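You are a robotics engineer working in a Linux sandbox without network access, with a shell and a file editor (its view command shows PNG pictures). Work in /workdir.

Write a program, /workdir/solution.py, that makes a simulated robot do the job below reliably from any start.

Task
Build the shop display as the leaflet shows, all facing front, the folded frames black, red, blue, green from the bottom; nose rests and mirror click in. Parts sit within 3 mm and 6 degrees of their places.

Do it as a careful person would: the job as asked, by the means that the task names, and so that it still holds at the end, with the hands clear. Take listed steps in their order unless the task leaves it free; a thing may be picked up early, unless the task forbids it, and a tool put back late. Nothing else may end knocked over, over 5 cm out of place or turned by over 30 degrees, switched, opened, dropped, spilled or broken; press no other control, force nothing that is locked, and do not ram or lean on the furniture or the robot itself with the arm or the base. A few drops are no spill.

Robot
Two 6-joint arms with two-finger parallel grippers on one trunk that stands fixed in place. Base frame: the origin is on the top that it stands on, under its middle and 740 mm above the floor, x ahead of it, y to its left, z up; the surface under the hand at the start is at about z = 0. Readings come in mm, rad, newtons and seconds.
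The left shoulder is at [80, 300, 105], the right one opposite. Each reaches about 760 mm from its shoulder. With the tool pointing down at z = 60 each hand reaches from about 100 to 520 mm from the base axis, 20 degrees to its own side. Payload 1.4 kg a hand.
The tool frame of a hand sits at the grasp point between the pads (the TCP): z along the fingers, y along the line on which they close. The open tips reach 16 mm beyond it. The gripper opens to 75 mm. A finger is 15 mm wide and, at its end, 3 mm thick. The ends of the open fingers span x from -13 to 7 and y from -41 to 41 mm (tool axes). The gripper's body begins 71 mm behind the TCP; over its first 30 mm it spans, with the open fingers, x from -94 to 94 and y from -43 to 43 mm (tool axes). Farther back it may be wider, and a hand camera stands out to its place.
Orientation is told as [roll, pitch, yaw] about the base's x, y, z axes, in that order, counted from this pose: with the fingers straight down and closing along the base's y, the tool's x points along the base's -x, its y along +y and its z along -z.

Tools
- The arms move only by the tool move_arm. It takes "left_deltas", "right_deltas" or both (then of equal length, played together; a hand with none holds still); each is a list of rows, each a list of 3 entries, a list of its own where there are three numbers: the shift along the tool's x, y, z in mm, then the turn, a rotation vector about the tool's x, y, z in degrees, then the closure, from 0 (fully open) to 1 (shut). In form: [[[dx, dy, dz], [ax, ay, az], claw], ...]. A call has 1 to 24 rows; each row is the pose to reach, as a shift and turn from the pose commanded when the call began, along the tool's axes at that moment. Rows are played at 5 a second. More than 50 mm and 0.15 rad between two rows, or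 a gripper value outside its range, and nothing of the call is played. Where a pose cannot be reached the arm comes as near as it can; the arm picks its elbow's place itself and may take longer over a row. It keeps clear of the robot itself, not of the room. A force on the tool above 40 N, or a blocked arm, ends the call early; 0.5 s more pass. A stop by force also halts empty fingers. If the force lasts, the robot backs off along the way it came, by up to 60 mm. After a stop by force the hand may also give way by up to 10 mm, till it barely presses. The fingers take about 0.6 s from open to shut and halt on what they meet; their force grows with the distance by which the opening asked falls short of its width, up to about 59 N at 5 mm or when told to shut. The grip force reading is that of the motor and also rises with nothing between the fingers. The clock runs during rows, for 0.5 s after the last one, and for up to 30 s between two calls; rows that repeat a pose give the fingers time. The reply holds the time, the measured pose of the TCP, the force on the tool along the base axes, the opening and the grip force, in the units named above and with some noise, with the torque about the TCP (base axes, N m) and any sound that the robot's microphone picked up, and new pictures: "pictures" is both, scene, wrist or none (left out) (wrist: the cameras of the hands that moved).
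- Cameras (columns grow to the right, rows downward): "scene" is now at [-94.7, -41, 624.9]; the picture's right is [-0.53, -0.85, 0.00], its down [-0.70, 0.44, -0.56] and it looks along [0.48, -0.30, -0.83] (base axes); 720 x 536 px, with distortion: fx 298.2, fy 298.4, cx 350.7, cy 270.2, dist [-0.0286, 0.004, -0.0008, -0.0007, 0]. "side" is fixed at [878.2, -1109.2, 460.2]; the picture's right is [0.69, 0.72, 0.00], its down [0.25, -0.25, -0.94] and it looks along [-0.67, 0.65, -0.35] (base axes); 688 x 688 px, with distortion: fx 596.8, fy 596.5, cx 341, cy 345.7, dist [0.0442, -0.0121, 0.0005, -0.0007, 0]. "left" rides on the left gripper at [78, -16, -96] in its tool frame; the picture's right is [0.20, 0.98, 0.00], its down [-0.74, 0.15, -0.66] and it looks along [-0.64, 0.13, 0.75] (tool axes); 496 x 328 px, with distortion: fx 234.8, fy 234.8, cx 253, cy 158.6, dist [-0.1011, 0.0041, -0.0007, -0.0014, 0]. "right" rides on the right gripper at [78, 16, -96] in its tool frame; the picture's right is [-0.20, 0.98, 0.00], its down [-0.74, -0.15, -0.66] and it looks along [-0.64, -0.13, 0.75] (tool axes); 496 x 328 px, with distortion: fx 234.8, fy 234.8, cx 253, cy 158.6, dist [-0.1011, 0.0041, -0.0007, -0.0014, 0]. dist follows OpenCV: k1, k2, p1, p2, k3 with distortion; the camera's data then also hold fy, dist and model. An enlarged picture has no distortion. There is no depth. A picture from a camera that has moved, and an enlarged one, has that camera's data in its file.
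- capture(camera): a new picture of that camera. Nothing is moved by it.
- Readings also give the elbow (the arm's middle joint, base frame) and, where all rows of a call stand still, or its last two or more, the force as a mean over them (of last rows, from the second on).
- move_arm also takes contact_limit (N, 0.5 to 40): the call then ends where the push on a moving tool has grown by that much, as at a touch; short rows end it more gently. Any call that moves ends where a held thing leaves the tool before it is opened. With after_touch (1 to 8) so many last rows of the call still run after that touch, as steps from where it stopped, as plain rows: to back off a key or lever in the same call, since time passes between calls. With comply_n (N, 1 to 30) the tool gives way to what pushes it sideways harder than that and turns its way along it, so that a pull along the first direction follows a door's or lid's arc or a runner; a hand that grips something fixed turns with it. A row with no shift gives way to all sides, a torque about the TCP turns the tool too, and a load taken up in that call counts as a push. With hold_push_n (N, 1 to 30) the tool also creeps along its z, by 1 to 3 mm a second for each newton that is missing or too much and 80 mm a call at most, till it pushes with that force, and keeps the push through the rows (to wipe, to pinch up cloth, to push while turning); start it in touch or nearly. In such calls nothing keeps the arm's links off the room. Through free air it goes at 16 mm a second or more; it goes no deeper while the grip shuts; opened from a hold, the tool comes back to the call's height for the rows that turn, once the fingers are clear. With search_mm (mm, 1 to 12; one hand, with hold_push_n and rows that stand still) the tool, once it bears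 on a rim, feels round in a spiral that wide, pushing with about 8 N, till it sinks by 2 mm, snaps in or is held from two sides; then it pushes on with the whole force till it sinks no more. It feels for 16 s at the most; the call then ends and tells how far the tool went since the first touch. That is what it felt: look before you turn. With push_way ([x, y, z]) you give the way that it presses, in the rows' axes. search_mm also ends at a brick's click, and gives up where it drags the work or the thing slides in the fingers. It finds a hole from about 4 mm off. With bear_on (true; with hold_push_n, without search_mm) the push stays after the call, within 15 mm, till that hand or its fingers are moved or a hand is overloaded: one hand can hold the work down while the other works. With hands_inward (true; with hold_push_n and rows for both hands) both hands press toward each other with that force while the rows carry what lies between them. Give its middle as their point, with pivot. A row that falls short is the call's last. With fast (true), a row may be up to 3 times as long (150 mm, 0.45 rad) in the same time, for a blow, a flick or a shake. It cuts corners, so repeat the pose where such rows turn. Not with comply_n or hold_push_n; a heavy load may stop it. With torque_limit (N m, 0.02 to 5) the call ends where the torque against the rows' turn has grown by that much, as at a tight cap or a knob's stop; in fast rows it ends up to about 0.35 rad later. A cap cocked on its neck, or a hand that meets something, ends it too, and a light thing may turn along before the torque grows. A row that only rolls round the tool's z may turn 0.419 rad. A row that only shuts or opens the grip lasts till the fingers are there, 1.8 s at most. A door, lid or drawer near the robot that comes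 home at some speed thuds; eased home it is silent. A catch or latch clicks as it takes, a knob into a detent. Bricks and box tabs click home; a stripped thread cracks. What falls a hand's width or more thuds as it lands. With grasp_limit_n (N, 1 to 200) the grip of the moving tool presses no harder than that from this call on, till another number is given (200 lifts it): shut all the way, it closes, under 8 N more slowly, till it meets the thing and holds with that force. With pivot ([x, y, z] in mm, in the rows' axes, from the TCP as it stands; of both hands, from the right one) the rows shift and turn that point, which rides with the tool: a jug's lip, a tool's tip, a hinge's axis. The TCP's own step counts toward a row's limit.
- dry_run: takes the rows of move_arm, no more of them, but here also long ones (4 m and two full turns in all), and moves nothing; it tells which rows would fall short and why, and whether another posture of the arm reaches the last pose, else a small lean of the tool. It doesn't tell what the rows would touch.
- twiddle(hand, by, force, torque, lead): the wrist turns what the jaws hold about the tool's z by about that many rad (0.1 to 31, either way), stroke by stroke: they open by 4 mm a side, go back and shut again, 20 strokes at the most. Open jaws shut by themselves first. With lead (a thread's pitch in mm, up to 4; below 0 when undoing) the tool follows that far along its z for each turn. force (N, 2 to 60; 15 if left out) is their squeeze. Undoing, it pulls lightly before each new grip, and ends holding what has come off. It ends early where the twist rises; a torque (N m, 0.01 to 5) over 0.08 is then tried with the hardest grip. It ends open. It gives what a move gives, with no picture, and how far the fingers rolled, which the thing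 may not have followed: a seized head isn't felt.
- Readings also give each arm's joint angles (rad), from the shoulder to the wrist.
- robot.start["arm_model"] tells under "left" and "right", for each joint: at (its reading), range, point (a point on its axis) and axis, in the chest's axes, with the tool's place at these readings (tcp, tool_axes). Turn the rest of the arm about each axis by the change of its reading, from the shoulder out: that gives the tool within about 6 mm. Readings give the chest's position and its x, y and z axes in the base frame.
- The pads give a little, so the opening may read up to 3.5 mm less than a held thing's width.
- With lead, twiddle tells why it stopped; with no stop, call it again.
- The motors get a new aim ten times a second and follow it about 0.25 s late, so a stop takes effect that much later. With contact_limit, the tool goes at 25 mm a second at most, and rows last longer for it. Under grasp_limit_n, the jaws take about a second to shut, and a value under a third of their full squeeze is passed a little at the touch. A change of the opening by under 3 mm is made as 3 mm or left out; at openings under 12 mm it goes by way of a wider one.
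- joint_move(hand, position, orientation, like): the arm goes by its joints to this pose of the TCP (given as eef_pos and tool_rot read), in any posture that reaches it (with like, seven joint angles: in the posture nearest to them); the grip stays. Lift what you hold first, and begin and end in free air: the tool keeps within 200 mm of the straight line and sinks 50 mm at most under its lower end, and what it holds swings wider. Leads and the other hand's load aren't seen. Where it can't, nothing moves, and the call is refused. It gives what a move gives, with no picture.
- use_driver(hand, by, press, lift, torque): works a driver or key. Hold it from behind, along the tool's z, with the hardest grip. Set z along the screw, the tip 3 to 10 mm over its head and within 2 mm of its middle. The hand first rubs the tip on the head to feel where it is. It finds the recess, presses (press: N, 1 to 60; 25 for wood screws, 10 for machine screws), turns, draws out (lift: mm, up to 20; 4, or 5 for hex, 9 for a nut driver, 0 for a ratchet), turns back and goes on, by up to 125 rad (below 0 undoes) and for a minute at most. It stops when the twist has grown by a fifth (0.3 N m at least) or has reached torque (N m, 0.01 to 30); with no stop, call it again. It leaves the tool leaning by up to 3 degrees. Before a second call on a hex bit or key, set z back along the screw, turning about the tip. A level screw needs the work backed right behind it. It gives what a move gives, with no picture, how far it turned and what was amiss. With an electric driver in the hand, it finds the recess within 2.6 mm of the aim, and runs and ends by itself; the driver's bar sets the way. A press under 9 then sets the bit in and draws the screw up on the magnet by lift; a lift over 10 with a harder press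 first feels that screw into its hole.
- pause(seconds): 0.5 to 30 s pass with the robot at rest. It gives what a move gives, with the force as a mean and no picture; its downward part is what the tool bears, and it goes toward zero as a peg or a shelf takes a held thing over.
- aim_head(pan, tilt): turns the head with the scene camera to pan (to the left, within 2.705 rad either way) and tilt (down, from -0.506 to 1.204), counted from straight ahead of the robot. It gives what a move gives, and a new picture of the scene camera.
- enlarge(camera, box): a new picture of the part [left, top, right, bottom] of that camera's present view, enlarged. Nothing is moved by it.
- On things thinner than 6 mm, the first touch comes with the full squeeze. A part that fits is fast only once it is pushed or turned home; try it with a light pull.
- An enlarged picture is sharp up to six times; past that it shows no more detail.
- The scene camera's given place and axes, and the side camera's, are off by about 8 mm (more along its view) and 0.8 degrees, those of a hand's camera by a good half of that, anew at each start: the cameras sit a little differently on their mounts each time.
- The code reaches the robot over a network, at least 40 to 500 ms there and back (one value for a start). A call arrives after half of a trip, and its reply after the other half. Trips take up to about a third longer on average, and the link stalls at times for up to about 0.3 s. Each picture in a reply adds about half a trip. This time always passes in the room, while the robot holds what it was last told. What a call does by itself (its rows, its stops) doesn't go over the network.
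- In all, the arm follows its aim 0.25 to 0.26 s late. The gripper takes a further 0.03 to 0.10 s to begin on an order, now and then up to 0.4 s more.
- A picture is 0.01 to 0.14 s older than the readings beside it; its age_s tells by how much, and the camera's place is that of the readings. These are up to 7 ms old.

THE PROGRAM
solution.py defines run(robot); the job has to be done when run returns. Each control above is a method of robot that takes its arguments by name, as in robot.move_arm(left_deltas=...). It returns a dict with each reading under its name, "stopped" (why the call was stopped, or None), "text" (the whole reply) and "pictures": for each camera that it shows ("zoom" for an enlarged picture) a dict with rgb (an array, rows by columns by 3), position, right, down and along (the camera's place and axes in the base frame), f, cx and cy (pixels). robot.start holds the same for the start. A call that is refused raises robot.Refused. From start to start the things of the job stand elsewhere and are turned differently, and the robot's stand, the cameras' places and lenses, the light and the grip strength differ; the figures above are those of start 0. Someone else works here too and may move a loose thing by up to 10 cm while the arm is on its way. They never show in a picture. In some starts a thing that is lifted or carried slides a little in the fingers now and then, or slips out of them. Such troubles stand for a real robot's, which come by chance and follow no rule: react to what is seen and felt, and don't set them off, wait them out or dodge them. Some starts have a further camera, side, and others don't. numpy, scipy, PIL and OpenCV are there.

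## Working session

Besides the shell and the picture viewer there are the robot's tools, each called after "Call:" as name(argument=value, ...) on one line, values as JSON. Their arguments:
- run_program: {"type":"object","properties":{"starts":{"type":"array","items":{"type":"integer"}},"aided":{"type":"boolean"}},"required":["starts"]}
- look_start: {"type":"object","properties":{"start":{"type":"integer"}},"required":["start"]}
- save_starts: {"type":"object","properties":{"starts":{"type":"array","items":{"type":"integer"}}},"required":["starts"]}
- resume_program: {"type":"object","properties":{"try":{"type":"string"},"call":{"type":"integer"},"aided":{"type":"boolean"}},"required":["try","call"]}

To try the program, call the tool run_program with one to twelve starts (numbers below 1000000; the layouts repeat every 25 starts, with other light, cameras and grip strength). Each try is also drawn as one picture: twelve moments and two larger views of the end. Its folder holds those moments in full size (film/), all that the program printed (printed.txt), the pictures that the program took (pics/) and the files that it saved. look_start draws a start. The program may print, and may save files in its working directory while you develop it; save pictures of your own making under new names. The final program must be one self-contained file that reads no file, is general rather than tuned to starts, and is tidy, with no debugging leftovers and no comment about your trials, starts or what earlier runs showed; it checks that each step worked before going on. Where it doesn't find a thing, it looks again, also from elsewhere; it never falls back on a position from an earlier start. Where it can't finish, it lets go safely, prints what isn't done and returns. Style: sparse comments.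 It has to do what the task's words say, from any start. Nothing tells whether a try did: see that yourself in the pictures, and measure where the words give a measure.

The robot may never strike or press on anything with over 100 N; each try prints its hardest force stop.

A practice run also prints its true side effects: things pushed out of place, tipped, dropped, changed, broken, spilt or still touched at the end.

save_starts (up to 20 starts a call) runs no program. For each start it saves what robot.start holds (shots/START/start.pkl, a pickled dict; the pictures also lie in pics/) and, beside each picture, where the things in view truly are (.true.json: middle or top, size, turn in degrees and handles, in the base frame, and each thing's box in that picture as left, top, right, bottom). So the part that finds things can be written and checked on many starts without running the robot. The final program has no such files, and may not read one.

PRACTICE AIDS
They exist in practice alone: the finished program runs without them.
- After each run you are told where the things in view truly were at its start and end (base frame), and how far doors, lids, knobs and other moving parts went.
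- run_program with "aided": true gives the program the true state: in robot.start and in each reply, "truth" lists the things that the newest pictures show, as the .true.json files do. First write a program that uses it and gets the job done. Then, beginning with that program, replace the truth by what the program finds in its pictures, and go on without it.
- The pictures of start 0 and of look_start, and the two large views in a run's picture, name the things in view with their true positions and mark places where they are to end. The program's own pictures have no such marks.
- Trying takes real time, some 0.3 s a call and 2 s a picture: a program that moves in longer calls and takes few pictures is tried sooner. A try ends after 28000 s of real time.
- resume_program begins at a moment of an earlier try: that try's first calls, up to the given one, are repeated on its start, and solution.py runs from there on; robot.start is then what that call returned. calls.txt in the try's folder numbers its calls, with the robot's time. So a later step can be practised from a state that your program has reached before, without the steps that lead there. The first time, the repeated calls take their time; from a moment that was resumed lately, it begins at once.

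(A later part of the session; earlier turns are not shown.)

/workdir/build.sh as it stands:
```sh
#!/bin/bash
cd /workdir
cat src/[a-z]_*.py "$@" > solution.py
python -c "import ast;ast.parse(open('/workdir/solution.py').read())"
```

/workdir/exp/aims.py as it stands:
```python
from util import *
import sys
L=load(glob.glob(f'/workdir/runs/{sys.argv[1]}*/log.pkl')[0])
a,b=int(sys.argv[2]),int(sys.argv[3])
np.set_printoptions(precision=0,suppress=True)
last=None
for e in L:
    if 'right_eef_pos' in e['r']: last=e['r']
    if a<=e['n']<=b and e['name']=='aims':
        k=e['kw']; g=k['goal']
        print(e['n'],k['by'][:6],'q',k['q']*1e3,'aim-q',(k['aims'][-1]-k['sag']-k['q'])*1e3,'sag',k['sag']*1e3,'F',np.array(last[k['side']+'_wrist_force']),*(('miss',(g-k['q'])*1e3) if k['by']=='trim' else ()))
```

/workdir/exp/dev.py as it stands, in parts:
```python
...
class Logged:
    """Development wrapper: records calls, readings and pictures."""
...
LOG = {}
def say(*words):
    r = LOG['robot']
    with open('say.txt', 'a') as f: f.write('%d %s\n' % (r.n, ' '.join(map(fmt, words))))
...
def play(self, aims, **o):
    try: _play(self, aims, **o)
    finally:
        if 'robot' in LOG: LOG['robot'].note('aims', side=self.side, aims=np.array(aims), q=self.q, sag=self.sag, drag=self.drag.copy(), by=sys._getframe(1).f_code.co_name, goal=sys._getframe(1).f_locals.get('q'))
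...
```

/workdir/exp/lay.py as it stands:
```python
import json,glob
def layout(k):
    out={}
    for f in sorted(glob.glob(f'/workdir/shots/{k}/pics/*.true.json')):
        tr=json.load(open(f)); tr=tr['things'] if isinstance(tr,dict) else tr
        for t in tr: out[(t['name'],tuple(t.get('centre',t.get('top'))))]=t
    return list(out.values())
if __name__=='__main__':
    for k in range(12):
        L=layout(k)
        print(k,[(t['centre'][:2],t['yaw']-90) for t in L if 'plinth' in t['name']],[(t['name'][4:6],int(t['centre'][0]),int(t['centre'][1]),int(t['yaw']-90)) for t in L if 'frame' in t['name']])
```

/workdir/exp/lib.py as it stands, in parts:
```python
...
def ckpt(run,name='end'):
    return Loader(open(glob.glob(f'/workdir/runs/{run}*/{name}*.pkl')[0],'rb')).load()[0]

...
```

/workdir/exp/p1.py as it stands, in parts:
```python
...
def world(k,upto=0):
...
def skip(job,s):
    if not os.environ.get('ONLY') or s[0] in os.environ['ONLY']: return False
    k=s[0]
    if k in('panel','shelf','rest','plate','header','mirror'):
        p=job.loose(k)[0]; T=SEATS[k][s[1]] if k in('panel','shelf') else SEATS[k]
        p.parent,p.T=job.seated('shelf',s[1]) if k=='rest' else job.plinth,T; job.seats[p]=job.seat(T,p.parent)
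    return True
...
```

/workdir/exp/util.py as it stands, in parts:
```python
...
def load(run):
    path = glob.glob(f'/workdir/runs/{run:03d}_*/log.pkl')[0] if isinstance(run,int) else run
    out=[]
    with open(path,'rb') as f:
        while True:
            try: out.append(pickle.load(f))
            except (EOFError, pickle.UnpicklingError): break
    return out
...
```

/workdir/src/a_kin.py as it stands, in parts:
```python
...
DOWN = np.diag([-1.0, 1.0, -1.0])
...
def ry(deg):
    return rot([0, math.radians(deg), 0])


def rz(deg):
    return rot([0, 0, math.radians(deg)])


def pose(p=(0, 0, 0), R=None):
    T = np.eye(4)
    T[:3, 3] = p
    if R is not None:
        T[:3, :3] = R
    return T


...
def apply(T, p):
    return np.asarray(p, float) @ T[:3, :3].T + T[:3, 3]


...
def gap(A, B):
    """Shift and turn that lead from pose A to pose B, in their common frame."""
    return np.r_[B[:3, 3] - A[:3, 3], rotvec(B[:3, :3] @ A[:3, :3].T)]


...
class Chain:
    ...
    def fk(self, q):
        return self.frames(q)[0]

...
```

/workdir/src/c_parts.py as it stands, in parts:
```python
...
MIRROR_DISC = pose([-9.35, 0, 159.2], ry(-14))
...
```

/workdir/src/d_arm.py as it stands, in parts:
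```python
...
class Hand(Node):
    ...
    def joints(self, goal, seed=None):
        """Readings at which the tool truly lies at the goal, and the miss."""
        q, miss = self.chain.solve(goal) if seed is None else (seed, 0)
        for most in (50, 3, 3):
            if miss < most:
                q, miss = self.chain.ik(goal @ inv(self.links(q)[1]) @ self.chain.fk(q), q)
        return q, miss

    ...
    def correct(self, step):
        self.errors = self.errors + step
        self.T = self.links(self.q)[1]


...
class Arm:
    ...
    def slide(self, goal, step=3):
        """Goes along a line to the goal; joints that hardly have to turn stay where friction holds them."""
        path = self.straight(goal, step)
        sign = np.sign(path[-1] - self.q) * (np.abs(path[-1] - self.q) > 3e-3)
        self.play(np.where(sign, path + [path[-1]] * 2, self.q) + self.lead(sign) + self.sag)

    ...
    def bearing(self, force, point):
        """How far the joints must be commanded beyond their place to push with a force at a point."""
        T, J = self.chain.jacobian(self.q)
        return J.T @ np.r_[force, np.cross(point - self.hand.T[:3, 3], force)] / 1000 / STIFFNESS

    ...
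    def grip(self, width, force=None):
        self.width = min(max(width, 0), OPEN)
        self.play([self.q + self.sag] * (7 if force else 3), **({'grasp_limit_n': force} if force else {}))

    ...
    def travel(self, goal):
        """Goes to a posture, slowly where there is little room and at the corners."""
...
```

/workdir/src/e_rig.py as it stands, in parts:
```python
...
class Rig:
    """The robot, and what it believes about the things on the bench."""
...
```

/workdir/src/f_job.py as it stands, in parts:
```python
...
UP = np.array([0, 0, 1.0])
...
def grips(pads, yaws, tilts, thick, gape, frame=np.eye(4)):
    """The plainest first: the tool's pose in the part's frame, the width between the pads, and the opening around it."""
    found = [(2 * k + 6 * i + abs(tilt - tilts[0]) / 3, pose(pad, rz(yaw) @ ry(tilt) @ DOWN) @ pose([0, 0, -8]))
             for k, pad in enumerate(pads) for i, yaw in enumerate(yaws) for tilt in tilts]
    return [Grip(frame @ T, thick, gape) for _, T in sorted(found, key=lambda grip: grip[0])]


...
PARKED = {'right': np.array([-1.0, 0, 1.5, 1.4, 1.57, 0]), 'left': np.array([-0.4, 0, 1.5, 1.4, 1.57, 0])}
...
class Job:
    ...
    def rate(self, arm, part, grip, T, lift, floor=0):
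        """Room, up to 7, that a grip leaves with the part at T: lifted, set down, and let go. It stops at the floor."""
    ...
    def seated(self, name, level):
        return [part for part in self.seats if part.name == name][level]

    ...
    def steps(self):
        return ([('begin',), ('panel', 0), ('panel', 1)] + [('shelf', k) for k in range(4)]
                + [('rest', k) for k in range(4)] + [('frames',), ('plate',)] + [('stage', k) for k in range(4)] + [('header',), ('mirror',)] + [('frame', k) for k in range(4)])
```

View /workdir/tmp/m.png

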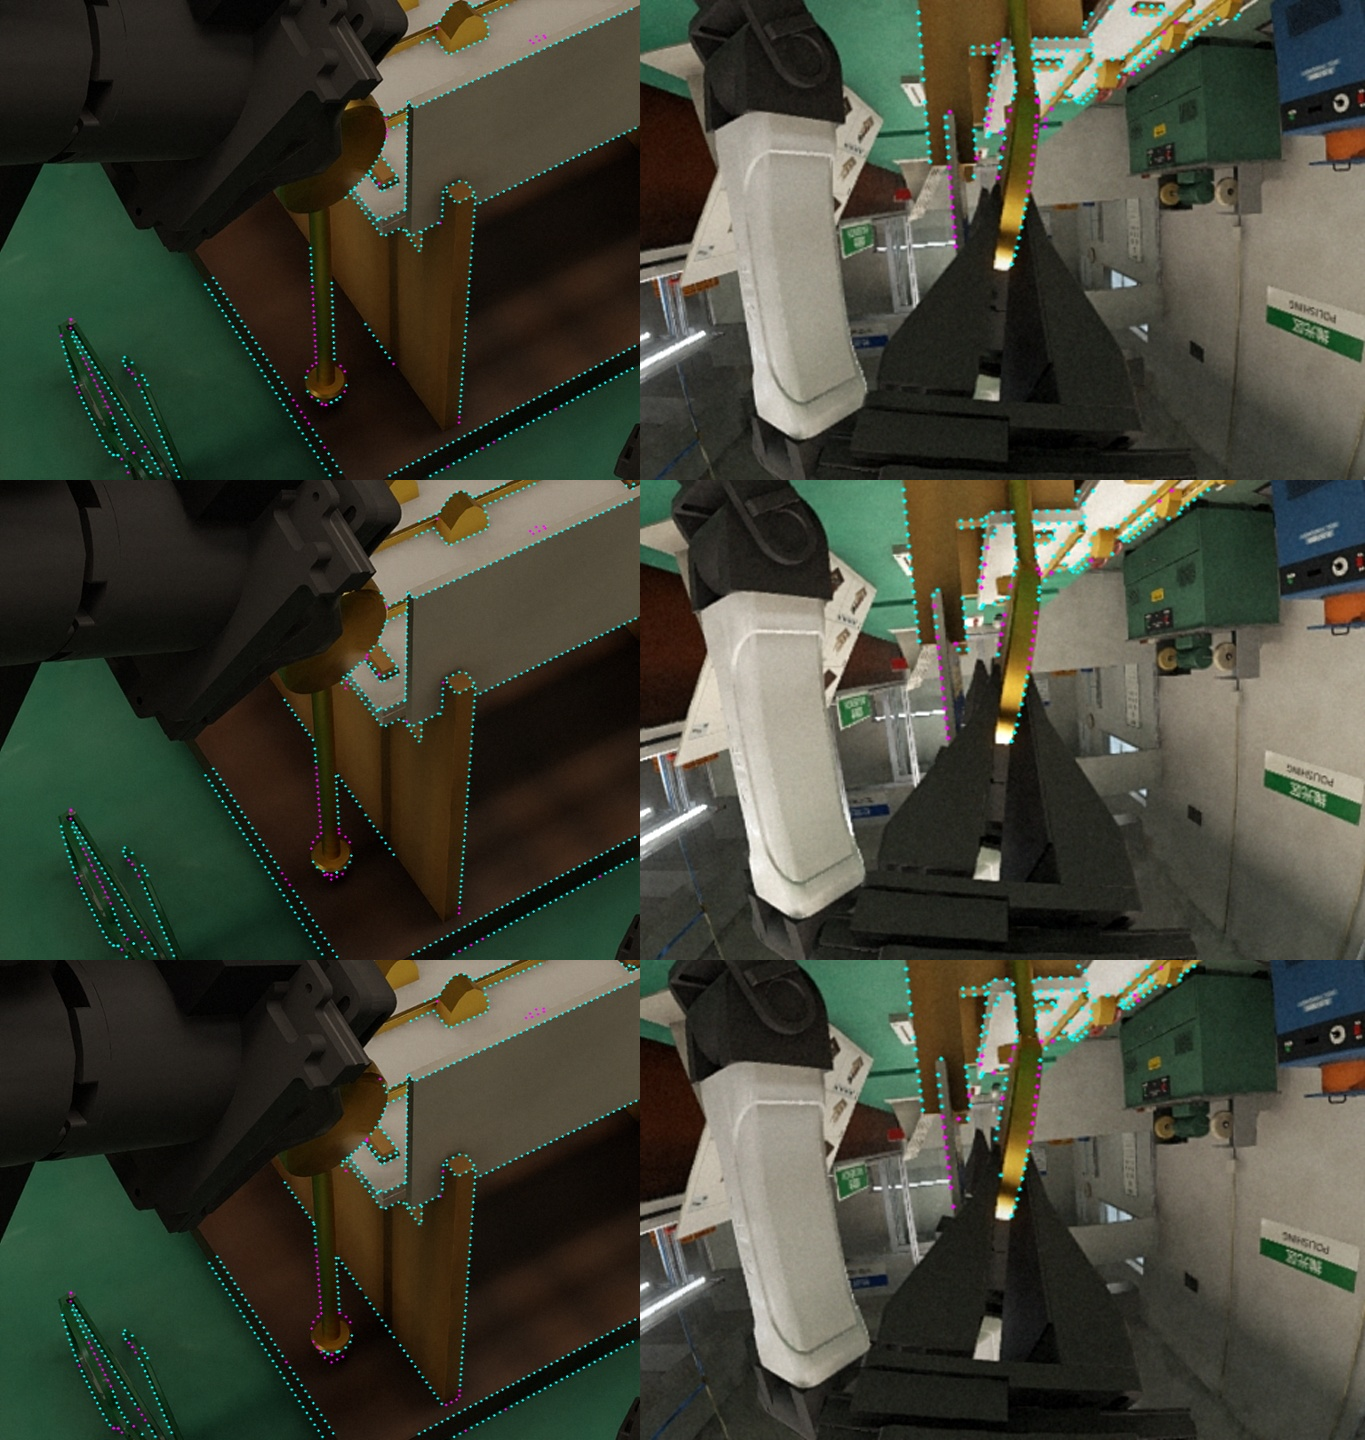

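```bash
cd /workdir/exp && python aims.py 023 690 770; python aims.py 023 855 862; python - <<'P'
from lay import layout
for t in layout(0):
    if 'mirror' in t['name'] or 'rest' in t['name']: print(t)
P
```

```text
691 slide q [1224.  345. 1372.  515. 1391. -412.] aim-q [-10. -25.  23. -29.  12. -11.] sag [ 1. -1. -6. -1. -3.  1.] F [ 1. -5.  2.]
692 trim q [1226.  347. 1372.  517. 1391. -414.] aim-q [ -3.  24.   6.  -1.  -0. -15.] sag [ 1. -1. -6. -1. -3.  1.] F [0. 1. 2.] miss [ -3.   4. -11.  -1.  -0.  -4.]
693 trim q [1229.  349. 1363.  517. 1398. -413.] aim-q [-3. 24.  9. -0. 11. -1.] sag [ 1. -1. -6. -1. -3.  1.] F [0. 1. 3.] miss [-3.  3. -4. -0.  0. -1.]
694 trim q [1230.  358. 1354.  517. 1396. -424.] aim-q [ -1.  17.  17.  -0.   2. -12.] sag [ 1. -1. -6. -1. -3.  1.] F [-0. -0. -0.] miss [-1. -6.  6. -0.  2.  0.]
695 trim q [1229.  353. 1360.  517. 1398. -423.] aim-q [ 1. 19. 14.  0. 13. -1.] sag [ 1. -1. -6. -1. -3.  1.] F [ 1. -0.  1.] miss [ 1. -1.  0.  0.  2. -1.]
702 trim q [1229.  352. 1359.  515. 1401. -413.] aim-q [ 0.  1.  0.  1. 15. 11.] sag [ 1. -1. -6. -1. -3.  1.] F [-0. -0. -0.] miss [ 0.  1.  0.  1.  3. -0.]
703 trim q [1229.  349. 1365.  515. 1400. -421.] aim-q [ 0. 21. 11.  0.  1. -9.] sag [ 1. -1. -6. -1. -3.  1.] F [1. 1. 3.] miss [ 0.  1. -3.  0.  1.  4.]
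704 trim q [1229.  350. 1366.  513. 1400. -417.] aim-q [-0. 21. 10.  2. -0.  9.] sag [ 1. -1. -6. -1. -3.  1.] F [-1.  2.  2.] miss [-0.  1. -3.  2. -0. -2.]
705 dip q [1229.  350. 1365.  513. 1400. -417.] aim-q [-0. 31.  0.  0. -1. -0.] sag [ 1. -1. -6. -1. -3.  1.] F [-0.  0.  2.]
706 dip q [1231.  351. 1365.  513. 1400. -417.] aim-q [-2. 36.  1.  0.  0. -0.] sag [ 1. -1. -6. -1. -3.  1.] F [-2.  5.  1.]
707 dip q [1232.  373. 1361.  506. 1400. -417.] aim-q [-1. 19.  4.  7.  0. -0.] sag [ 1. -1. -6. -1. -3.  1.] F [-1.  2.  0.]
708 slide q [1221.  346. 1410.  464. 1389. -414.] aim-q [ -7. -22.  29. -22.  -8.  13.] sag [ 1. -1. -6. -1. -3.  1.] F [ 2. -3.  3.]
709 slide q [1224.  347. 1387.  487. 1390. -414.] aim-q [ -2.  -0. -19.  14.  -1.   1.] sag [ 1. -1. -6. -1. -3.  1.] F [ 0.  2. -3.]
710 dip q [1226.  345. 1387.  487. 1390. -414.] aim-q [ -2. -26.  -0.  -1.  -0.   0.] sag [ 1. -1. -6. -1. -3.  1.] F [ 0.  0. -2.]
711 dip q [1225.  339. 1389.  485. 1389. -414.] aim-q [  0. -24.  -2.   2.   2.  -1.] sag [ 1. -1. -6. -1. -3.  1.] F [ 2. -2. -0.]
712 trim q [1225.  341. 1388.  487. 1393. -415.] aim-q [ 1. 11. 22. -2. 16.  1.] sag [ 1. -1. -6. -1. -3.  1.] F [-0. -0.  0.] miss [  1. -10.  11.  -2.   3.   1.]
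713 trim q [1224.  331. 1395.  487. 1391. -419.] aim-q [ 1. 18. 17.  0.  2. -9.] sag [ 1. -1. -6. -1. -3.  1.] F [ 0. -0.  1.] miss [1. 1. 2. 0. 2. 2.]
717 trim q [1223.  332. 1398.  487. 1391. -412.] aim-q [ 0. 21. 10. -0.  0. 13.] sag [ 1. -1. -6. -1. -3.  1.] F [ 0. -0.  2.] miss [ 0.  3. -7. -0.  0.  3.]
718 trim q [1226.  332. 1396.  487. 1391. -405.] aim-q [-2. 22.  9.  0. -0.  8.] sag [ 1. -1. -6. -1. -3.  1.] F [ 0. -0.  1.] miss [-2.  3. -5.  0. -0. -3.]
719 trim q [1225.  332. 1389.  488. 1391. -419.] aim-q [ 1. 23. 15. -1.  1. -6.] sag [ 1. -1. -6. -1. -3.  1.] F [0. 0. 2.] miss [ 1.  3.  3. -1.  1.  5.]
720 trim q [1223.  333. 1395.  487. 1391. -408.] aim-q [ 2. 24. -6.  1. 19. 15.] sag [ 1. -1. -6. -1. -3.  1.] F [-2.  2.  0.] miss [ 2.  3. -6.  1.  5.  4.]
721 trim q [1223.  336. 1387.  487. 1389. -405.] aim-q [-0. 21. 17.  0.  3. 12.] sag [ 1. -1. -6. -1. -3.  1.] F [-1. -1.  1.] miss [-0. -1.  4.  0.  3. -1.]
722 trim q [1222.  340. 1382.  489. 1389. -414.] aim-q [ 1. 16. 25. -3. -0. -6.] sag [ 1. -1. -6. -1. -3.  1.] F [-1. -0.  2.] miss [ 1. -6. 10. -3. -0.  3.]
723 trim q [1223.  337. 1389.  490. 1389. -408.] aim-q [-1. 19. 18. -1. -0. 11.] sag [ 1. -1. -6. -1. -3.  1.] F [-0.  1.  2.] miss [-1. -1. -1. -1. -0. -1.]
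727 trim q [1224.  336. 1387.  489. 1389. -401.] aim-q [ -0.   1.  18.   2.  -0. -15.] sag [ 1. -1. -6. -1. -3.  1.] F [ 0. -0.  1.] miss [-0.  1. -0.  2. -0. -8.]
728 trim q [1224.  336. 1387.  488. 1400. -400.] aim-q [-1.  0.  0.  0. 10. -1.] sag [ 1. -1. -6. -1. -3.  1.] F [ 0.  0. -1.] miss [-1.  0.  0.  0. -6. -1.]
729 trim q [1225.  336. 1387.  488. 1400. -393.] aim-q [-1. 20.  0.  0.  0. 11.] sag [ 1. -1. -6. -1. -3.  1.] F [-0.  1.  0.] miss [-1.  1.  0.  0.  0. -1.]
730 trim q [1225.  336. 1386.  489. 1400. -401.] aim-q [-0.  0.  1. -1.  0. -7.] sag [ 1. -1. -6. -1. -3.  1.] F [ 0.  1. -2.] miss [-0.  0.  1. -1.  0.  3.]
731 dip q [1225.  348. 1386.  487. 1400. -400.] aim-q [-0. 22. -0.  2. -0. -1.] sag [ 1. -1. -6. -1. -3.  1.] F [-1.  2. -1.]
732 slide q [1222.  346. 1411.  461. 1396. -401.] aim-q [ -8.   1.  30. -20. -17.   1.] sag [ 1. -1. -6. -1. -3.  1.] F [-0. -2.  5.]
733 slide q [1224.  347. 1382.  490. 1396. -401.] aim-q [ -2.  -0. -17.  13.   0.   0.] sag [ 1. -1. -6. -1. -3.  1.] F [-1.  3. -3.]
734 dip q [1224.  342. 1383.  490. 1396. -401.] aim-q [ -0. -23.  -1.   0.   0.  -0.] sag [ 1. -1. -6. -1. -3.  1.] F [ 0. -2. -1.]
735 trim q [1226.  332. 1391.  490. 1398. -403.] aim-q [-2. 24. 15. -1. -2.  2.] sag [ 1. -1. -6. -1. -3.  1.] F [-0. -1.  0.] miss [-2.  4. -3. -1. -2.  2.]
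736 trim q [1227.  335. 1391.  490. 1398. -400.] aim-q [ -0.  22.  13.  -0.  -1. -14.] sag [ 1. -1. -6. -1. -3.  1.] F [1. 1. 3.] miss [-0.  1. -4. -0. -1. -5.]
737 trim q [1225.  334. 1388.  490. 1396. -408.] aim-q [ 2.  2. 15.  1.  3. -8.] sag [ 1. -1. -6. -1. -3.  1.] F [ 0. -2.  1.] miss [ 2.  2. -0.  1.  3.  3.]
741 trim q [1225.  329. 1400.  489. 1396. -398.] aim-q [-0. 29.  3.  1. -0. 10.] sag [ 1. -1. -6. -1. -3.  1.] F [0. 1. 3.] miss [ -0.   7. -12.   1.  -0.  -1.]
742 trim q [1225.  329. 1399.  489. 1396. -400.] aim-q [ 0. 30.  1.  0.  0. -9.] sag [ 1. -1. -6. -1. -3.  1.] F [1. 0. 2.] miss [  0.   6. -11.   0.   0.   1.]
743 trim q [1226.  342. 1384.  488. 1398. -396.] aim-q [-1. 19. 13.  0. -2.  7.] sag [ 1. -1. -6. -1. -3.  1.] F [-0. -1.  1.] miss [-1. -7.  6.  0. -2. -3.]
744 trim q [1228.  342. 1383.  489. 1398. -396.] aim-q [ -1.  17.  16.  -0.   1. -14.] sag [ 1. -1. -6. -1. -3.  1.] F [-1.  1. -0.] miss [-1. -7.  6. -0.  1. -4.]
745 trim q [1228.  340. 1379.  489. 1398. -407.] aim-q [-0. 15. 23. -0.  0. -9.] sag [ 1. -1. -6. -1. -3.  1.] F [ 1. -0.  0.] miss [-0. -6. 11. -0.  0.  2.]
746 trim q [1227.  337. 1389.  490. 1398. -405.] aim-q [ 0. 17. 17. -1. -0.  9.] sag [ 1. -1. -6. -1. -3.  1.] F [ 1. -2.  4.] miss [ 0. -2.  1. -1. -0. -0.]
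750 trim q [1227.  335. 1384.  489. 1398. -394.] aim-q [ 0. 22. 15.  1.  0.  9.] sag [ 1. -1. -6. -1. -3.  1.] F [0. 1. 1.] miss [ 0.  4. -1.  1.  0. -1.]
754 trim q [1228.  337. 1386.  489. 1398. -394.] aim-q [-1. 25.  9.  0. -1. -0.] sag [ 1. -1. -6. -1. -3.  1.] F [1. 2. 3.] miss [-1.  5. -7.  0. -1. -0.]
755 trim q [1229.  337. 1387.  486. 1399. -391.] aim-q [ -1.  27.   5.   2.  -1. -15.] sag [ 1. -1. -6. -1. -3.  1.] F [ 1. -1.  3.] miss [-1.  5. -8.  2. -1. -4.]
756 trim q [1228.  348. 1377.  487. 1398. -401.] aim-q [ 1. 17. 15. -0.  1. -8.] sag [ 1. -1. -6. -1. -3.  1.] F [-0.  0.  0.] miss [ 1. -7.  5. -0.  1.  5.]
757 trim q [1229.  343. 1379.  485. 1398. -394.] aim-q [-1. 19. 15.  1. -0.  8.] sag [ 1. -1. -6. -1. -3.  1.] F [-0.  1.  1.] miss [-1. -2.  3.  1. -0. -2.]
758 trim q [1229.  334. 1388.  485. 1398. -396.] aim-q [  0.  26.   9.   0.   0. -12.] sag [ 1. -1. -6. -1. -3.  1.] F [-0. -0.  1.] miss [ 0.  6. -4.  0.  0. -1.]
759 trim q [1229.  333. 1389.  485. 1398. -394.] aim-q [ -0.  28.   8.   0.  -0. -15.] sag [ 1. -1. -6. -1. -3.  1.] F [-0.  0.  1.] miss [-0.  6. -4.  0. -0. -4.]
760 trim q [1229.  337. 1388.  485. 1399. -394.] aim-q [  0.  27.   7.   0.  -0. -17.] sag [ 1. -1. -6. -1. -3.  1.] F [0. 3. 2.] miss [ 0.  2. -3.  0. -0. -4.]
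761 trim q [1230.  337. 1388.  483. 1400. -396.] aim-q [ -2.  28.   5.   1.  -1. -15.] sag [ 1. -1. -6. -1. -3.  1.] F [-0.  2.  2.] miss [-2.  2. -4.  1. -1. -1.]
762 trim q [1230.  337. 1362.  485. 1398. -398.] aim-q [  1.   1.  32.  -1.   2. -16.] sag [ 1. -1. -6. -1. -3.  1.] F [-0. -1.  1.] miss [ 1.  1. 24. -1.  2. -2.]
763 dip q [1230.  361. 1361.  482. 1398. -396.] aim-q [-1. 36.  2.  3.  0. -2.] sag [ 1. -1. -6. -1. -3.  1.] F [0. 2. 2.]
764 dip q [1231.  362. 1359.  482. 1399. -396.] aim-q [-0. 39.  2.  0. -1. -0.] sag [ 1. -1. -6. -1. -3.  1.] F [-1.  4.  2.]
765 dip q [1232.  369. 1356.  473. 1400. -396.] aim-q [-1. 38.  3.  9. -1.  0.] sag [ 1. -1. -6. -1. -3.  1.] F [-1.  3.  2.]
766 dip q [1230.  364. 1358.  470. 1398. -394.] aim-q [  2. -23.  -3.   3.   2.  -2.] sag [ 1. -1. -6. -1. -3.  1.] F [ 1. -1. -2.]
767 dip q [1229.  361. 1358.  469. 1396. -393.] aim-q [  1. -25.   0.   0.   2.  -1.] sag [ 1. -1. -6. -1. -3.  1.] F [ 1. -3. -0.]
768 trim q [1229.  335. 1399.  470. 1398. -410.] aim-q [  0.  20.  17.  -0.  -2. -10.] sag [ 1. -1. -6. -1. -3.  1.] F [-0. -0.  1.] miss [ 0. -6.  6. -0. -2.  5.]
769 trim q [1230.  334. 1400.  469. 1398. -403.] aim-q [-1. 19. 17.  1. -0. 12.] sag [ 1. -1. -6. -1. -3.  1.] F [1. 0. 2.] miss [-1. -5.  3.  1. -0.  3.]
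770 trim q [1230.  335. 1400.  469. 1400. -403.] aim-q [-0. 15. 20.  0. -2.  1.] sag [ 1. -1. -6. -1. -3.  1.] F [-0.  0.  1.] miss [-0. -7.  5.  0. -2.  1.]
855 trim q [1234.  306. 1442.  436. 1401. -400.] aim-q [-1. 24. 13.  0.  0. -1.] sag [ 1. -1. -6. -1. -3.  1.] F [-0. -0.  0.] miss [-1.  2. -2.  0.  0. -1.]
856 trim q [1235.  308. 1441.  437. 1401. -410.] aim-q [-1. 21.  1. -1. -0. -9.] sag [ 1. -1. -6. -1. -3.  1.] F [-0.  2. -1.] miss [-1. -1.  1. -1. -0.  4.]
857 dip q [1236.  310. 1442.  436. 1401. -408.] aim-q [-1. 31. -1.  1. -0. -2.] sag [ 1. -1. -6. -1. -3.  1.] F [-0.  2.  0.]
858 dip q [1236.  311. 1442.  436. 1403. -408.] aim-q [-1. 36.  0.  0. -2.  0.] sag [ 1. -1. -6. -1. -3.  1.] F [-0.  3.  1.]
859 dip q [1236.  330. 1440.  431. 1405. -410.] aim-q [ 0. 22.  2.  5. -2.  2.] sag [ 1. -1. -6. -1. -3.  1.] F [ 0.  2. -0.]
860 slide q [1223.  333. 1438.  428. 1396. -393.] aim-q [ -6.  25.   2. -16. -12.  12.] sag [ 1. -1. -6. -1. -3.  1.] F [-1.  3.  1.]
861 press q [1225.  333. 1440.  429. 1398. -394.] aim-q [ -3.  60.  48. 170.  -0.  19.] sag [ 1. -1. -6. -1. -3.  1.] F [ 0. -0.  1.]
{'name': 'nose rest', 'centre': [205.0, 95.0, 20.0], 'size': [21.0, 11.0, 24.0], 'yaw': 90.0, 'tilt': 0, 'foot_top_z': [9.0, 32.0]}
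{'name': 'nose rest', 'centre': [270.0, 95.0, 20.0], 'size': [21.0, 11.0, 24.0], 'yaw': 90.0, 'tilt': 0, 'foot_top_z': [9.0, 32.0]}
{'name': 'nose rest', 'centre': [335.0, 95.0, 20.0], 'size': [21.0, 11.0, 24.0], 'yaw': 90.0, 'tilt': 0, 'foot_top_z': [9.0, 32.0], 'box': [568, 323, 578, 334]}
```

```bash
cd /workdir/exp && grep -h "press" ../runs/01[2-5]*/say.txt | tail -30; cat > p12.py <<'P'
from p1 import *
os.environ['ONLY']='none'
for k in [(0,),(9,),(2,),(7,),(1,),(0,262,-313,6),(0,262,-313,-6),(0,262,-345,6)]:
    job=world(k[0])
    if k[1:]: job.plinth.parent.T=pose([k[1],k[2],0],rz(k[3]))
    for s in job.steps():
        if s[0] not in('begin','frames','stage','frame'): skip(job,s)
    m=job.seated('mirror',0); a=job.right
    print(k)
    for yaw in (90,-90):
        out=[]
        for tilt in (0,10,20,30,-10,-20,-30):
            g=grips([(0,6,18)],[yaw],[tilt],7.4,18,MIRROR_DISC)[0]
            r=job.rate(a,m,g,m.world(),0)
            q=a.hand.joints(m.world()@g.T)[0]; a.hand.q=q; a.hand.correct(0)
            b=a.bearing(-UP,m.world()[:3,3]); d=gap(a.chain.fk(q),a.chain.fk(q+b*0.01))*100
            out.append('t%d:%.1f c%.1f/%.0f'%(tilt,r,np.linalg.norm(d[:3]),1e3*np.linalg.norm(d[3:])))
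        print('  ',yaw,' '.join(out))
P
python p12.py
```

```text
280 press 9 [-0.4 0.4 -0.1 | -0.2 0.3 0.2] [-0.3  1.   5.8] 
281 press 13 [-0.5 -0.7 -0.5 | -0.2 0.3 0.1] [ 0.3  0.8 11.2] 
282 press 17 [-0.9 -0.6 -1.3 | -0.1 0.5 0.1] [ 0.2 -0.5 15.1] 
283 press 21 [-0.9 -0.4 -1.8 | -0.2 0.5 0.1] [ 1.1  0.4 19.2] 
284 press 25 [-1.6 -0.2 -3.2 | -0.1 0.7 0.1] [ 0.6  0.  21. ] snap
336 press 9 [0.2 1.0 0.3 | 0.2 -0.0 0.2] [1.2 1.7 7.7] 
337 press 13 [-0.1 1.2 -0.1 | 0.1 0.1 0.3] [ 0.6 -0.2  9.8] 
338 press 17 [-0.1 1.4 -0.5 | 0.2 0.1 0.3] [-1.3  0.2 14.1] 
339 press 21 [-0.4 0.8 -1.0 | 0.3 0.2 0.1] [ 0.1  0.5 17.2] 
340 press 25 [-1.0 0.7 -2.3 | 0.2 0.5 0.2] [ 0.3  0.6 21.3] snap
386 press 9 [0.2 1.2 0.1 | 0.2 0.2 -0.1] [-0.8 -0.9  5.7] 
387 press 13 [0.0 1.0 -0.1 | 0.2 0.3 -0.2] [ 0.  -0.4  9.2] 
388 press 17 [-0.2 1.2 -0.7 | 0.3 0.4 -0.2] [ 0.   0.6 13.4] 
389 press 21 [-0.5 1.5 -1.8 | 0.4 0.7 -0.2] [ 0.3 -1.1 17.9] snap
433 press 9 [-0.5 0.5 0.1 | 0.0 0.1 0.0] [-1.3 -1.2  7.1] 
434 press 13 [-1.0 -0.1 -1.0 | 0.2 0.5 -0.2] [ 0.5  0.2 10.9] 
435 press 17 [-2.6 0.6 -3.2 | 0.4 1.1 -0.1] [ 1.2  0.3 12.9] snap
(0,)
   90 t0:0.5 c2.0/10 t10:-60.2 c2.1/10 t20:-134.0 c2.4/10 t30:-210.6 c2.6/11 t-10:6.4 c2.5/12 t-20:-4.3 c3.2/15 t-30:-16.2 c3.5/17
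   -90 t0:-14.8 c3.3/15 t10:-20.1 c3.2/15 t20:-28.5 c2.9/14 t30:-16.0 c2.9/14 t-10:-77.6 c3.4/16 t-20:-151.5 c3.3/16 t-30:-232.6 c3.2/15
(9,)
   90 t0:-83.8 c1.9/9 t10:-165.3 c1.8/9 t20:-248.9 c1.9/9 t30:-354.3 c2.3/10 t-10:-7.1 c2.0/10 t-20:-4.3 c2.9/14 t-30:-16.2 c3.5/17
   -90 t0:-128.7 c4.2/19 t10:-115.2 c3.5/16 t20:-142.0 c3.5/16 t30:-209.3 c3.1/15 t-10:-189.1 c4.1/18 t-20:-266.6 c4.0/18 t-30:-349.6 c3.8/17
(2,)
   90 t0:-49.9 c1.8/9 t10:-132.4 c1.9/9 t20:-216.2 c2.0/9 t30:-300.4 c2.1/9 t-10:2.1 c2.0/10 t-20:-4.3 c2.9/14 t-30:-16.2 c3.7/17
   -90 t0:-92.9 c3.9/17 t10:-37.0 c3.7/17 t20:-39.6 c3.4/16 t30:-91.3 c3.1/15 t-10:-173.3 c3.7/17 t-20:-258.2 c3.6/16 t-30:-343.8 c3.4/16
(7,)
   90 t0:-68.4 c2.1/10 t10:-143.8 c2.0/10 t20:-222.8 c2.0/9 t30:-325.2 c2.4/11 t-10:-4.8 c2.3/11 t-20:-4.3 c3.0/14 t-30:-16.3 c3.3/16
   -90 t0:-91.2 c3.7/17 t10:-88.3 c3.4/16 t20:-141.5 c3.0/14 t30:-223.1 c2.8/13 t-10:-162.5 c4.1/18 t-20:-224.8 c4.0/18 t-30:-301.0 c3.8/17
(1,)
   90 t0:-4.3 c2.0/10 t10:-67.9 c2.2/10 t20:-139.5 c2.3/11 t30:-214.5 c2.5/11 t-10:4.3 c2.5/12 t-20:-4.3 c3.1/15 t-30:-16.2 c3.2/16
   -90 t0:-22.1 c3.2/15 t10:-6.6 c2.9/14 t20:-30.4 c2.8/13 t30:-77.3 c2.8/13 t-10:-73.5 c3.4/16 t-20:-146.5 c3.5/16 t-30:-220.6 c3.4/16
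(0, 262, -313, 6)
   90 t0:-109.2 c2.0/10 t10:-193.9 c1.9/9 t20:-300.6 c2.1/9 t30:-379.7 c2.1/10 t-10:-31.0 c2.2/11 t-20:-9.1 c2.8/14 t-30:-16.2 c3.4/16
   -90 t0:-167.2 c4.2/18 t10:-149.9 c3.7/17 t20:-182.6 c3.8/17 t30:-250.6 c3.5/16 t-10:-212.8 c4.3/19 t-20:-286.7 c4.1/18 t-30:-367.8 c4.0/18
(0, 262, -313, -6)
   90 t0:-54.6 c1.7/8 t10:-140.3 c1.8/8 t20:-226.5 c1.9/8 t30:-312.6 c2.0/8 t-10:2.2 c1.9/9 t-20:-4.3 c2.8/13 t-30:-16.2 c3.8/17
   -90 t0:-121.6 c3.8/17 t10:-37.9 c3.9/17 t20:-10.2 c3.6/17 t30:-54.3 c3.3/16 t-10:-207.8 c3.6/16 t-20:-294.1 c3.5/16 t-30:-380.0 c3.3/15
(0, 262, -345, 6)
   90 t0:-182.4 c2.4/12 t10:-261.5 c2.1/10 t20:-339.8 c2.0/9 t30:-429.0 c2.0/9 t-10:-113.4 c2.6/12 t-20:-57.1 c3.3/16 t-30:-96.5 c3.7/17
   -90 t0:-222.3 c3.6/17 t10:-241.2 c3.9/17 t20:-297.6 c3.5/16 t30:-361.7 c3.0/14 t-10:-236.0 c3.8/17 t-20:-310.7 c4.6/20 t-30:-377.4 c4.4/20
```

```bash
cd /workdir/exp && cat > b1.py <<'P'
from lib import *
import sys
job=ckpt('023')
for run in sys.argv[1:]:
    L=load(glob.glob(f'/workdir/runs/{run}*/log.pkl')[0]); last=None
    for e in L:
        if 'right_eef_pos' in e['r']:
            last=e
            if e['r'].get('stopped'): print(run,e['n'],e['r']['stopped'],e['r']['clock'])
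        if e['name']=='aims' and e['kw']['by']=='press':
            k=e['kw']; a=job.right if k['side']=='right' else job.left
            d=gap(a.chain.fk(k['q']),a.chain.fk(k['aims'][-1]))
            print(run,e['n'],d[:3].round(),'%.0f'%np.linalg.norm(d[:3]),'%.2f'%np.linalg.norm(d[3:]),((k['aims'][-1]-k['q'])*1e3).round(),last['r'][k['side']+'_wrist_force'])
P
ls ../runs; python b1.py 013 014 015 023; python - <<'P'
from util import *
L=load(glob.glob('/workdir/runs/023*/log.pkl')[0])
for e in L:
    if e['n']==861 and e['name']=='move_arm': print(np.array([r[0]+r[1] for r in e['kw']['left_deltas']])); print(e['r']['text'])
    if e['n']==860 and e['name']=='move_arm': print(e['r']['clock'])
P
```

```text
002_start0
003_start0
004_start0
005_start0
006_start0
007_start0
007_start1
007_start11
007_start3
007_start6
007_start9
008_start0
009_start0
010_start0
011_start0
012_start0
013_start0
014_start0
015_start0
016_start0
017_start0
018_start0
019_start0
020_start0
021_start0
022_start0
023_start0
014 280 [ -7.  -1. -18.] 20 0.06 [-1. 41. 20. -3. 10.  1.] [-0.3, 1.0, 5.8]
014 281 [-12.  -0. -27.] 29 0.09 [ 2. 57. 31. -4. 14.  2.] [0.3, 0.8, 11.2]
014 282 [-16.  -0. -34.] 37 0.11 [ 2. 72. 43. -6. 19.  1.] [0.2, -0.5, 15.1]
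014 283 [-20.  -1. -42.] 46 0.14 [ 1. 89. 54. -7. 23.  1.] [1.1, 0.4, 19.2]
014 284 [-25.  -1. -48.] 54 0.16 [  1. 103.  64.  -8.  28.   1.] [0.6, 0.0, 21.0]
014 285 [ 2. -1.  1.] 2 0.01 [ 0.  1. -7.  1.  3.  2.] [-1.1, 0.3, 3.4]
014 336 [ -6.   3. -14.] 16 0.05 [ -2.  30.  22.   0. -15.  -1.] [1.2, 1.7, 7.7]
014 337 [-10.   4. -20.] 23 0.08 [ -3.  43.  33.   1. -23.  -1.] [0.6, -0.2, 9.8]
014 338 [-14.   5. -27.] 31 0.11 [ -3.  57.  46.   2. -30.  -1.] [-1.3, 0.2, 14.1]
014 339 [-18.   7. -33.] 39 0.13 [  0.  70.  58.   2. -35.  -0.] [0.1, 0.5, 17.2]
014 340 [-23.   9. -38.] 45 0.16 [ -1.  81.  69.   3. -44.   1.] [0.3, 0.6, 21.3]
014 341 [ 2. -0.  3.] 3 0.01 [-1. -3. -7. -1. -2. -1.] [0.2, 0.7, 2.2]
014 386 [ -4.   6. -12.] 14 0.06 [ -2.  24.  20.  -2. -40.  -1.] [-0.8, -0.9, 5.7]
014 387 [ -7.  10. -18.] 22 0.09 [ -1.  35.  32.  -4. -60.  -1.] [0.0, -0.4, 9.2]
014 388 [-10.  13. -24.] 29 0.11 [ -1.  45.  44.  -5. -79.  -1.] [0.0, 0.6, 13.4]
014 389 [-13.  16. -28.] 35 0.14 [ -1.  52.  55.  -7. -98.  -1.] [0.3, -1.1, 17.9]
014 390 [2. 0. 3.] 3 0.01 [-0. -4. -7. -2. -1. -1.] [-1.3, -0.3, -0.8]
014 433 [-19.   4. -16.] 25 0.11 [-1. 15. 35. 56.  5.  0.] [-1.3, -1.2, 7.1]
014 434 [-28.   6. -21.] 36 0.15 [ 4. 19. 51. 82.  9.  1.] [0.5, 0.2, 10.9]
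014 435 [-36.   8. -25.] 45 0.19 [  3.  24.  62. 106.  10.   0.] [1.2, 0.3, 12.9]
014 436 [ 1. -0.  2.] 2 0.01 [-1. -2. -3. -4. -0.  0.] [-0.4, -1.1, 0.6]
023 861 stopped in row 5 (left hand): the arm was blocked; the commanded pose is now the measured one 1536.5
023 861 [-14.  36. -70.] 80 0.27 [ -2.  59.  42. 169.  -3.  19.] [0.2, -0.1, 0.9]
1534.3
[[ 33.05 -14.17  -1.48   2.25   6.97  -0.95]
 [ 52.49 -21.53   0.62   3.66  10.65  -1.92]
 [ 71.58 -29.01   1.49   5.06  14.32  -2.88]
 [ 71.58 -29.01   1.49   5.06  14.32  -2.88]
 [ 71.58 -29.01   1.49   5.06  14.32  -2.88]]
clock: 1536.5
left_eef_pos: [227.8, -201.6, 189.4]
left_tool_rot: [0.358, -0.902, -1.882]
left_wrist_force: [0.2, -0.1, 0.9]
left_mean force: [-0.03, -0.5, 6.45]
left_wrist_torque: [0.07, 0.01, 0.0]
left_opening: 8.0
left_gripper_force: 59.0
left_joint angles: [1.225, 0.333, 0.0, 1.44, 0.429, 1.398, -0.394]
left_elbow: [96.1, 200.0, 354.8]
right_eef_pos: [219.8, -525.6, 200.5]
right_tool_rot: [-0.019, -0.262, -0.981]
right_wrist_force: [-0.6, -1.0, 0.4]
right_mean force: [-0.11, -0.26, 0.13]
right_wrist_torque: [-0.03, -0.02, -0.01]
right_opening: 19.9
right_gripper_force: 0.0
right_joint angles: [-0.942, -0.014, 0.0, 1.524, 1.372, 1.6, 0.037]
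right_elbow: [70.1, -313.0, 368.9]
left joints allow a turn about the tool's z of: [1.571, -2.443]
chest position: [-0.0, 0.0, 104.9]
chest axes: [[1.0, 0.0, 0.0], [0.0, 1.0, 0.0], [0.0, 0.0, 1.0]]
head pan, tilt: [-0.56, 0.974]
stops so far: 1
stopped in row 5 (left hand): the arm was blocked; the commanded pose is now the measured one
```

```bash
cd /workdir && cat > exp/e6.py <<'P'

def run(robot):
    robot = LOG['robot'] = Logged(robot)
    rig = Rig(robot)
    for a, p, R in ((rig.left, [300, -235, 60], rz(-68) @ ry(-35) @ DOWN), (rig.right, [440, -340, 60], DOWN)):
        a.grip(0)
        a.travel(a.hand.joints(pose(np.array(p) + [0, 0, 90], R))[0])
        a.slide(pose(p, R), 10)
        for z in range(54, 10, -6):
            a.slide(pose(p[:2] + [z], R))
            if a.hand.T[2, 3] > z + 4: break
        q = a.q.copy()
        lean = a.bearing(-UP, apply(a.hand.T, [0, 0, 16]))
        say(a.side, q, a.hand.T[:3, 3], lean * 1e3)
        for name, opt in (('plain', {}), ('comply', dict(comply_n=30)), ('fast', dict(fast=True)), ('torque', dict(torque_limit=5)), ('contact', dict(contact_limit=40)), ('hold', None)):
            for level in ((7, 8, 9, 10, 12, 16, 22, 28) if a is rig.left else (16, 20, 24, 28, 32)):
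                if name != 'plain' and level not in (12, 22, 28, 32): continue
                o = opt if opt is not None else dict(hold_push_n=min(level, 30), push_way=(a.hand.T[:3, :3].T @ -UP).tolist())
                d = gap(a.chain.fk(q), a.chain.fk(q + lean * level))
                try:
                    a.play([q + lean * f for f in [*np.linspace(0, level, 7)[1:], level, level, level, level]], **o)
                    ok = 'ok'
                except Trouble as e:
                    ok = str(e)[25:80]
                F, moved_ = a.force, gap(a.chain.fk(q), a.chain.fk(a.q))
                say(name, level, '%.0fmm %.2frad' % (np.linalg.norm(d[:3]), np.linalg.norm(d[3:])), ok, F, moved_)
                if ok == 'ok' and opt is not None:
                    a.play([q + lean * f for f in np.linspace(level, 0, 5)[1:]], fast=True)
                else:
                    a.aim = None
                    a.play([q, q])
                    if ok != 'ok': break
        a.slide(pose(np.array(p) + [0, 0, 90], R), 10)
        if a is rig.left: a.travel(PARKED['left'])
P
./build.sh exp/dev.py exp/e6.py
```

```text
(no output)
```

Call:
run_program(starts=[0], aided=true)

```text
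start 0: the program crashed; ended at 3 s after 2 calls; force stops 0; side effects: none; picture: runs/024_start0/film.png
truly, at the start (base frame, mm): display plinth middle [316.0, -324.0, 10.0], turned 90.0 degrees; stepped side panel middle [283.0, -558.0, 91.0], turned 90.0 degrees; stepped side panel middle [283.0, -502.0, 91.0], turned 90.0 degrees; display shelf middle [400.0, -73.0, 6.0], turned 90.0 degrees; new square frame middle [275.0, -717.0, 21.0], turned 95.0 degrees; display shelf middle [336.0, -60.0, 6.0], turned 90.0 degrees; new oval frame middle [434.0, -629.0, 20.0], turned 92.0 degrees; display shelf middle [274.0, -72.0, 6.0], turned 89.0 degrees; new round frame middle [227.0, -694.0, 23.0], turned 79.0 degrees; display shelf middle [193.0, -58.0, 6.0], turned 88.0 degrees; new square frame middle [362.0, -717.0, 21.0], turned 94.0 degrees; header board middle [115.0, -65.0, 38.0], turned 90.0 degrees; name plate middle [115.0, -685.0, 21.0], turned 90.0 degrees; nose rest middle [205.0, 95.0, 20.0], turned 90.0 degrees; nose rest middle [270.0, 95.0, 20.0], turned 90.0 degrees; nose rest middle [335.0, 95.0, 20.0], turned 90.0 degrees
truly, at the end (base frame, mm): display plinth middle [316.0, -324.0, 10.0], turned 90.0 degrees; stepped side panel middle [283.0, -558.0, 91.0], turned 90.0 degrees; stepped side panel middle [283.0, -502.0, 91.0], turned 90.0 degrees; display shelf middle [400.0, -73.0, 6.0], turned 90.0 degrees; new square frame middle [275.0, -717.0, 21.0], turned 95.0 degrees; display shelf middle [336.0, -60.0, 6.0], turned 90.0 degrees; new oval frame middle [434.0, -629.0, 20.0], turned 92.0 degrees; display shelf middle [274.0, -72.0, 6.0], turned 89.0 degrees; new round frame middle [227.0, -694.0, 23.0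], turned 79.0 degrees; display shelf middle [193.0, -58.0, 6.0], turned 88.0 degrees; new square frame middle [362.0, -717.0, 21.0], turned 94.0 degrees; header board middle [115.0, -65.0, 38.0], turned 90.0 degrees; name plate middle [115.0, -685.0, 21.0], turned 90.0 degrees; nose rest middle [205.0, 95.0, 20.0], turned 90.0 degrees; nose rest middle [270.0, 95.0, 20.0], turned 90.0 degrees; nose rest middle [335.0, 95.0, 20.0], turned 90.0 degrees
Traceback (most recent call last):
  File "solution.py", line 1926, in run
    a.travel(a.hand.joints(pose(np.array(p) + [0, 0, 90], R))[0])
    ~~~~~~~~^^^^^^^^^^^^^^^^^^^^^^^^^^^^^^^^^^^^^^^^^^^^^^^^^^^^^
  File "solution.py", line 1114, in travel
    corners, path = self.route(goal, obstacles, ROOM), []
                    ~~~~~~~~~~^^^^^^^^^^^^^^^^^^^^^^^
  File "solution.py", line 1081, in route
    raise Trouble(f'no room for the {self.side} arm where it is to go')
<run_path>.Trouble: no room for the left arm where it is to go
```

```bash
cd /workdir && cat runs/024*/say.txt
```

```text
0   look 0.0s finger:76/38 finger:80/36
0   look 0.0s finger:85/37 finger:86/39
```

```bash
cd /workdir && sed -i 's/^    rig = Rig(robot)$/    rig = Rig(robot)\n    rig.right.travel(PARKED["right"])/' exp/e6.py && ./build.sh exp/dev.py exp/e6.py
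```

```text
(no output)
```

Call:
run_program(starts=[0], aided=true)

```text
start 0: the program crashed; ended at 87 s after 44 calls; force stops 0; side effects: none; picture: runs/025_start0/film.png
truly, at the start (base frame, mm): display plinth middle [316.0, -324.0, 10.0], turned 90.0 degrees; stepped side panel middle [283.0, -558.0, 91.0], turned 90.0 degrees; stepped side panel middle [283.0, -502.0, 91.0], turned 90.0 degrees; display shelf middle [400.0, -73.0, 6.0], turned 90.0 degrees; new square frame middle [275.0, -717.0, 21.0], turned 95.0 degrees; display shelf middle [336.0, -60.0, 6.0], turned 90.0 degrees; new oval frame middle [434.0, -629.0, 20.0], turned 92.0 degrees; display shelf middle [274.0, -72.0, 6.0], turned 89.0 degrees; new round frame middle [227.0, -694.0, 23.0], turned 79.0 degrees; display shelf middle [193.0, -58.0, 6.0], turned 88.0 degrees; new square frame middle [362.0, -717.0, 21.0], turned 94.0 degrees; header board middle [115.0, -65.0, 38.0], turned 90.0 degrees; name plate middle [115.0, -685.0, 21.0], turned 90.0 degrees; nose rest middle [205.0, 95.0, 20.0], turned 90.0 degrees; nose rest middle [270.0, 95.0, 20.0], turned 90.0 degrees; nose rest middle [335.0, 95.0, 20.0], turned 90.0 degrees
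truly, at the end (base frame, mm): display plinth middle [316.0, -324.0, 10.0], turned 90.0 degrees; stepped side panel middle [283.0, -558.0, 91.0], turned 90.0 degrees; stepped side panel middle [283.0, -502.0, 91.0], turned 90.0 degrees; display shelf middle [400.0, -73.0, 6.0], turned 90.0 degrees; new square frame middle [275.0, -717.0, 21.0], turned 95.0 degrees; display shelf middle [336.0, -60.0, 6.0], turned 90.0 degrees; new oval frame middle [434.0, -629.0, 20.0], turned 92.0 degrees; display shelf middle [274.0, -72.0, 6.0], turned 89.0 degrees; new round frame middle [227.0, -694.0, 23.0], turned 79.0 degrees; display shelf middle [193.0, -58.0, 6.0], turned 88.0 degrees; new square frame middle [362.0, -717.0, 21.0], turned 94.0 degrees; header board middle [115.0, -65.0, 38.0], turned 90.0 degrees; name plate middle [115.0, -685.0, 21.0], turned 90.0 degrees; nose rest middle [205.0, 95.0, 20.0], turned 90.0 degrees; nose rest middle [270.0, 95.0, 20.0], turned 90.0 degrees; nose rest middle [335.0, 95.0, 20.0], turned 90.0 degrees
Traceback (most recent call last):
  File "solution.py", line 1953, in run
    a.slide(pose(np.array(p) + [0, 0, 90], R), 10)
    ~~~~~~~^^^^^^^^^^^^^^^^^^^^^^^^^^^^^^^^^^^^^^^
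  File "solution.py", line 969, in slide
    path = self.straight(goal, step)
  File "solution.py", line 1031, in straight
    raise Trouble(f'the {self.side} arm cannot follow a line')
<run_path>.Trouble: the left arm cannot follow a line
```

```bash
cd /workdir && cat runs/025*/say.txt
```

```text
0   look 0.0s finger:76/38 finger:80/36
0   look 0.0s finger:85/37 finger:86/39
13 left [1.1 0.9 1.0 | 34.9 88.5 -2.0] [ 301.26 -238.33   22.73] [0.0 7.3 4.7 | 694.3 14.0 0.0]
14 plain 7 58mm 0.17rad ok [-0.1 -0.1  8. ] [0.1 0.7 -1.1 | 0.2 -0.0 -0.1]
16 plain 8 66mm 0.19rad ok [ 0.7 -1.   7.5] [-0.6 0.6 -1.2 | 0.3 -0.1 -0.1]
18 plain 9 74mm 0.22rad ok [ 0.7 -2.4 11.1] [0.2 1.3 -1.4 | 0.3 -0.1 -0.1]
20 plain 10 82mm 0.24rad ok [-0.3  1.7  9.1] [-0.2 1.1 -1.8 | 0.4 -0.1 -0.1]
22 plain 12 97mm 0.29rad  stopped in row 10 (left hand): the arm was blocked (ha [-0.5  1.7  3.2] [-0.2 -0.2 -0.1 | -0.1 -0.0 0.0]
25 comply 12 97mm 0.29rad ok [-0.4  0.7 11.6] [-0.7 1.9 -2.7 | 0.6 -0.1 -0.1]
27 comply 22 172mm 0.53rad  stopped in row 10 (left hand): the arm was blocked (ha [-0.1  0.2  3.9] [-0.1 0.3 -0.6 | 0.0 -0.0 0.0]
30 fast 12 97mm 0.29rad  stopped in row 10 (left hand): the arm was blocked (ha [-0.5  1.3  3.7] [-0.4 -0.4 -0.1 | -0.1 -0.0 -0.0]
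33 torque 12 97mm 0.29rad  stopped in row 10 (left hand): the arm was blocked (ha [-0.7  2.2  3.9] [-0.7 -0.6 -0.0 | -0.1 -0.1 -0.1]
36 contact 12 97mm 0.29rad  stopped in row 10 (left hand): the arm was blocked (ha [-0.6  0.9  3.1] [-0.0 -0.3 0.1 | -0.2 -0.1 0.0]
39 hold 12 97mm 0.29rad ok [-1.6  2.8 15.2] [-0.1 1.8 -3.2 | 0.1 -0.3 -0.1]
42 hold 22 172mm 0.53rad  stopped in row 8 (left hand): the arm was blocked (han [0.  0.6 6. ] [-0.6 0.3 -1.6 | -0.9 -0.5 -0.0]
```

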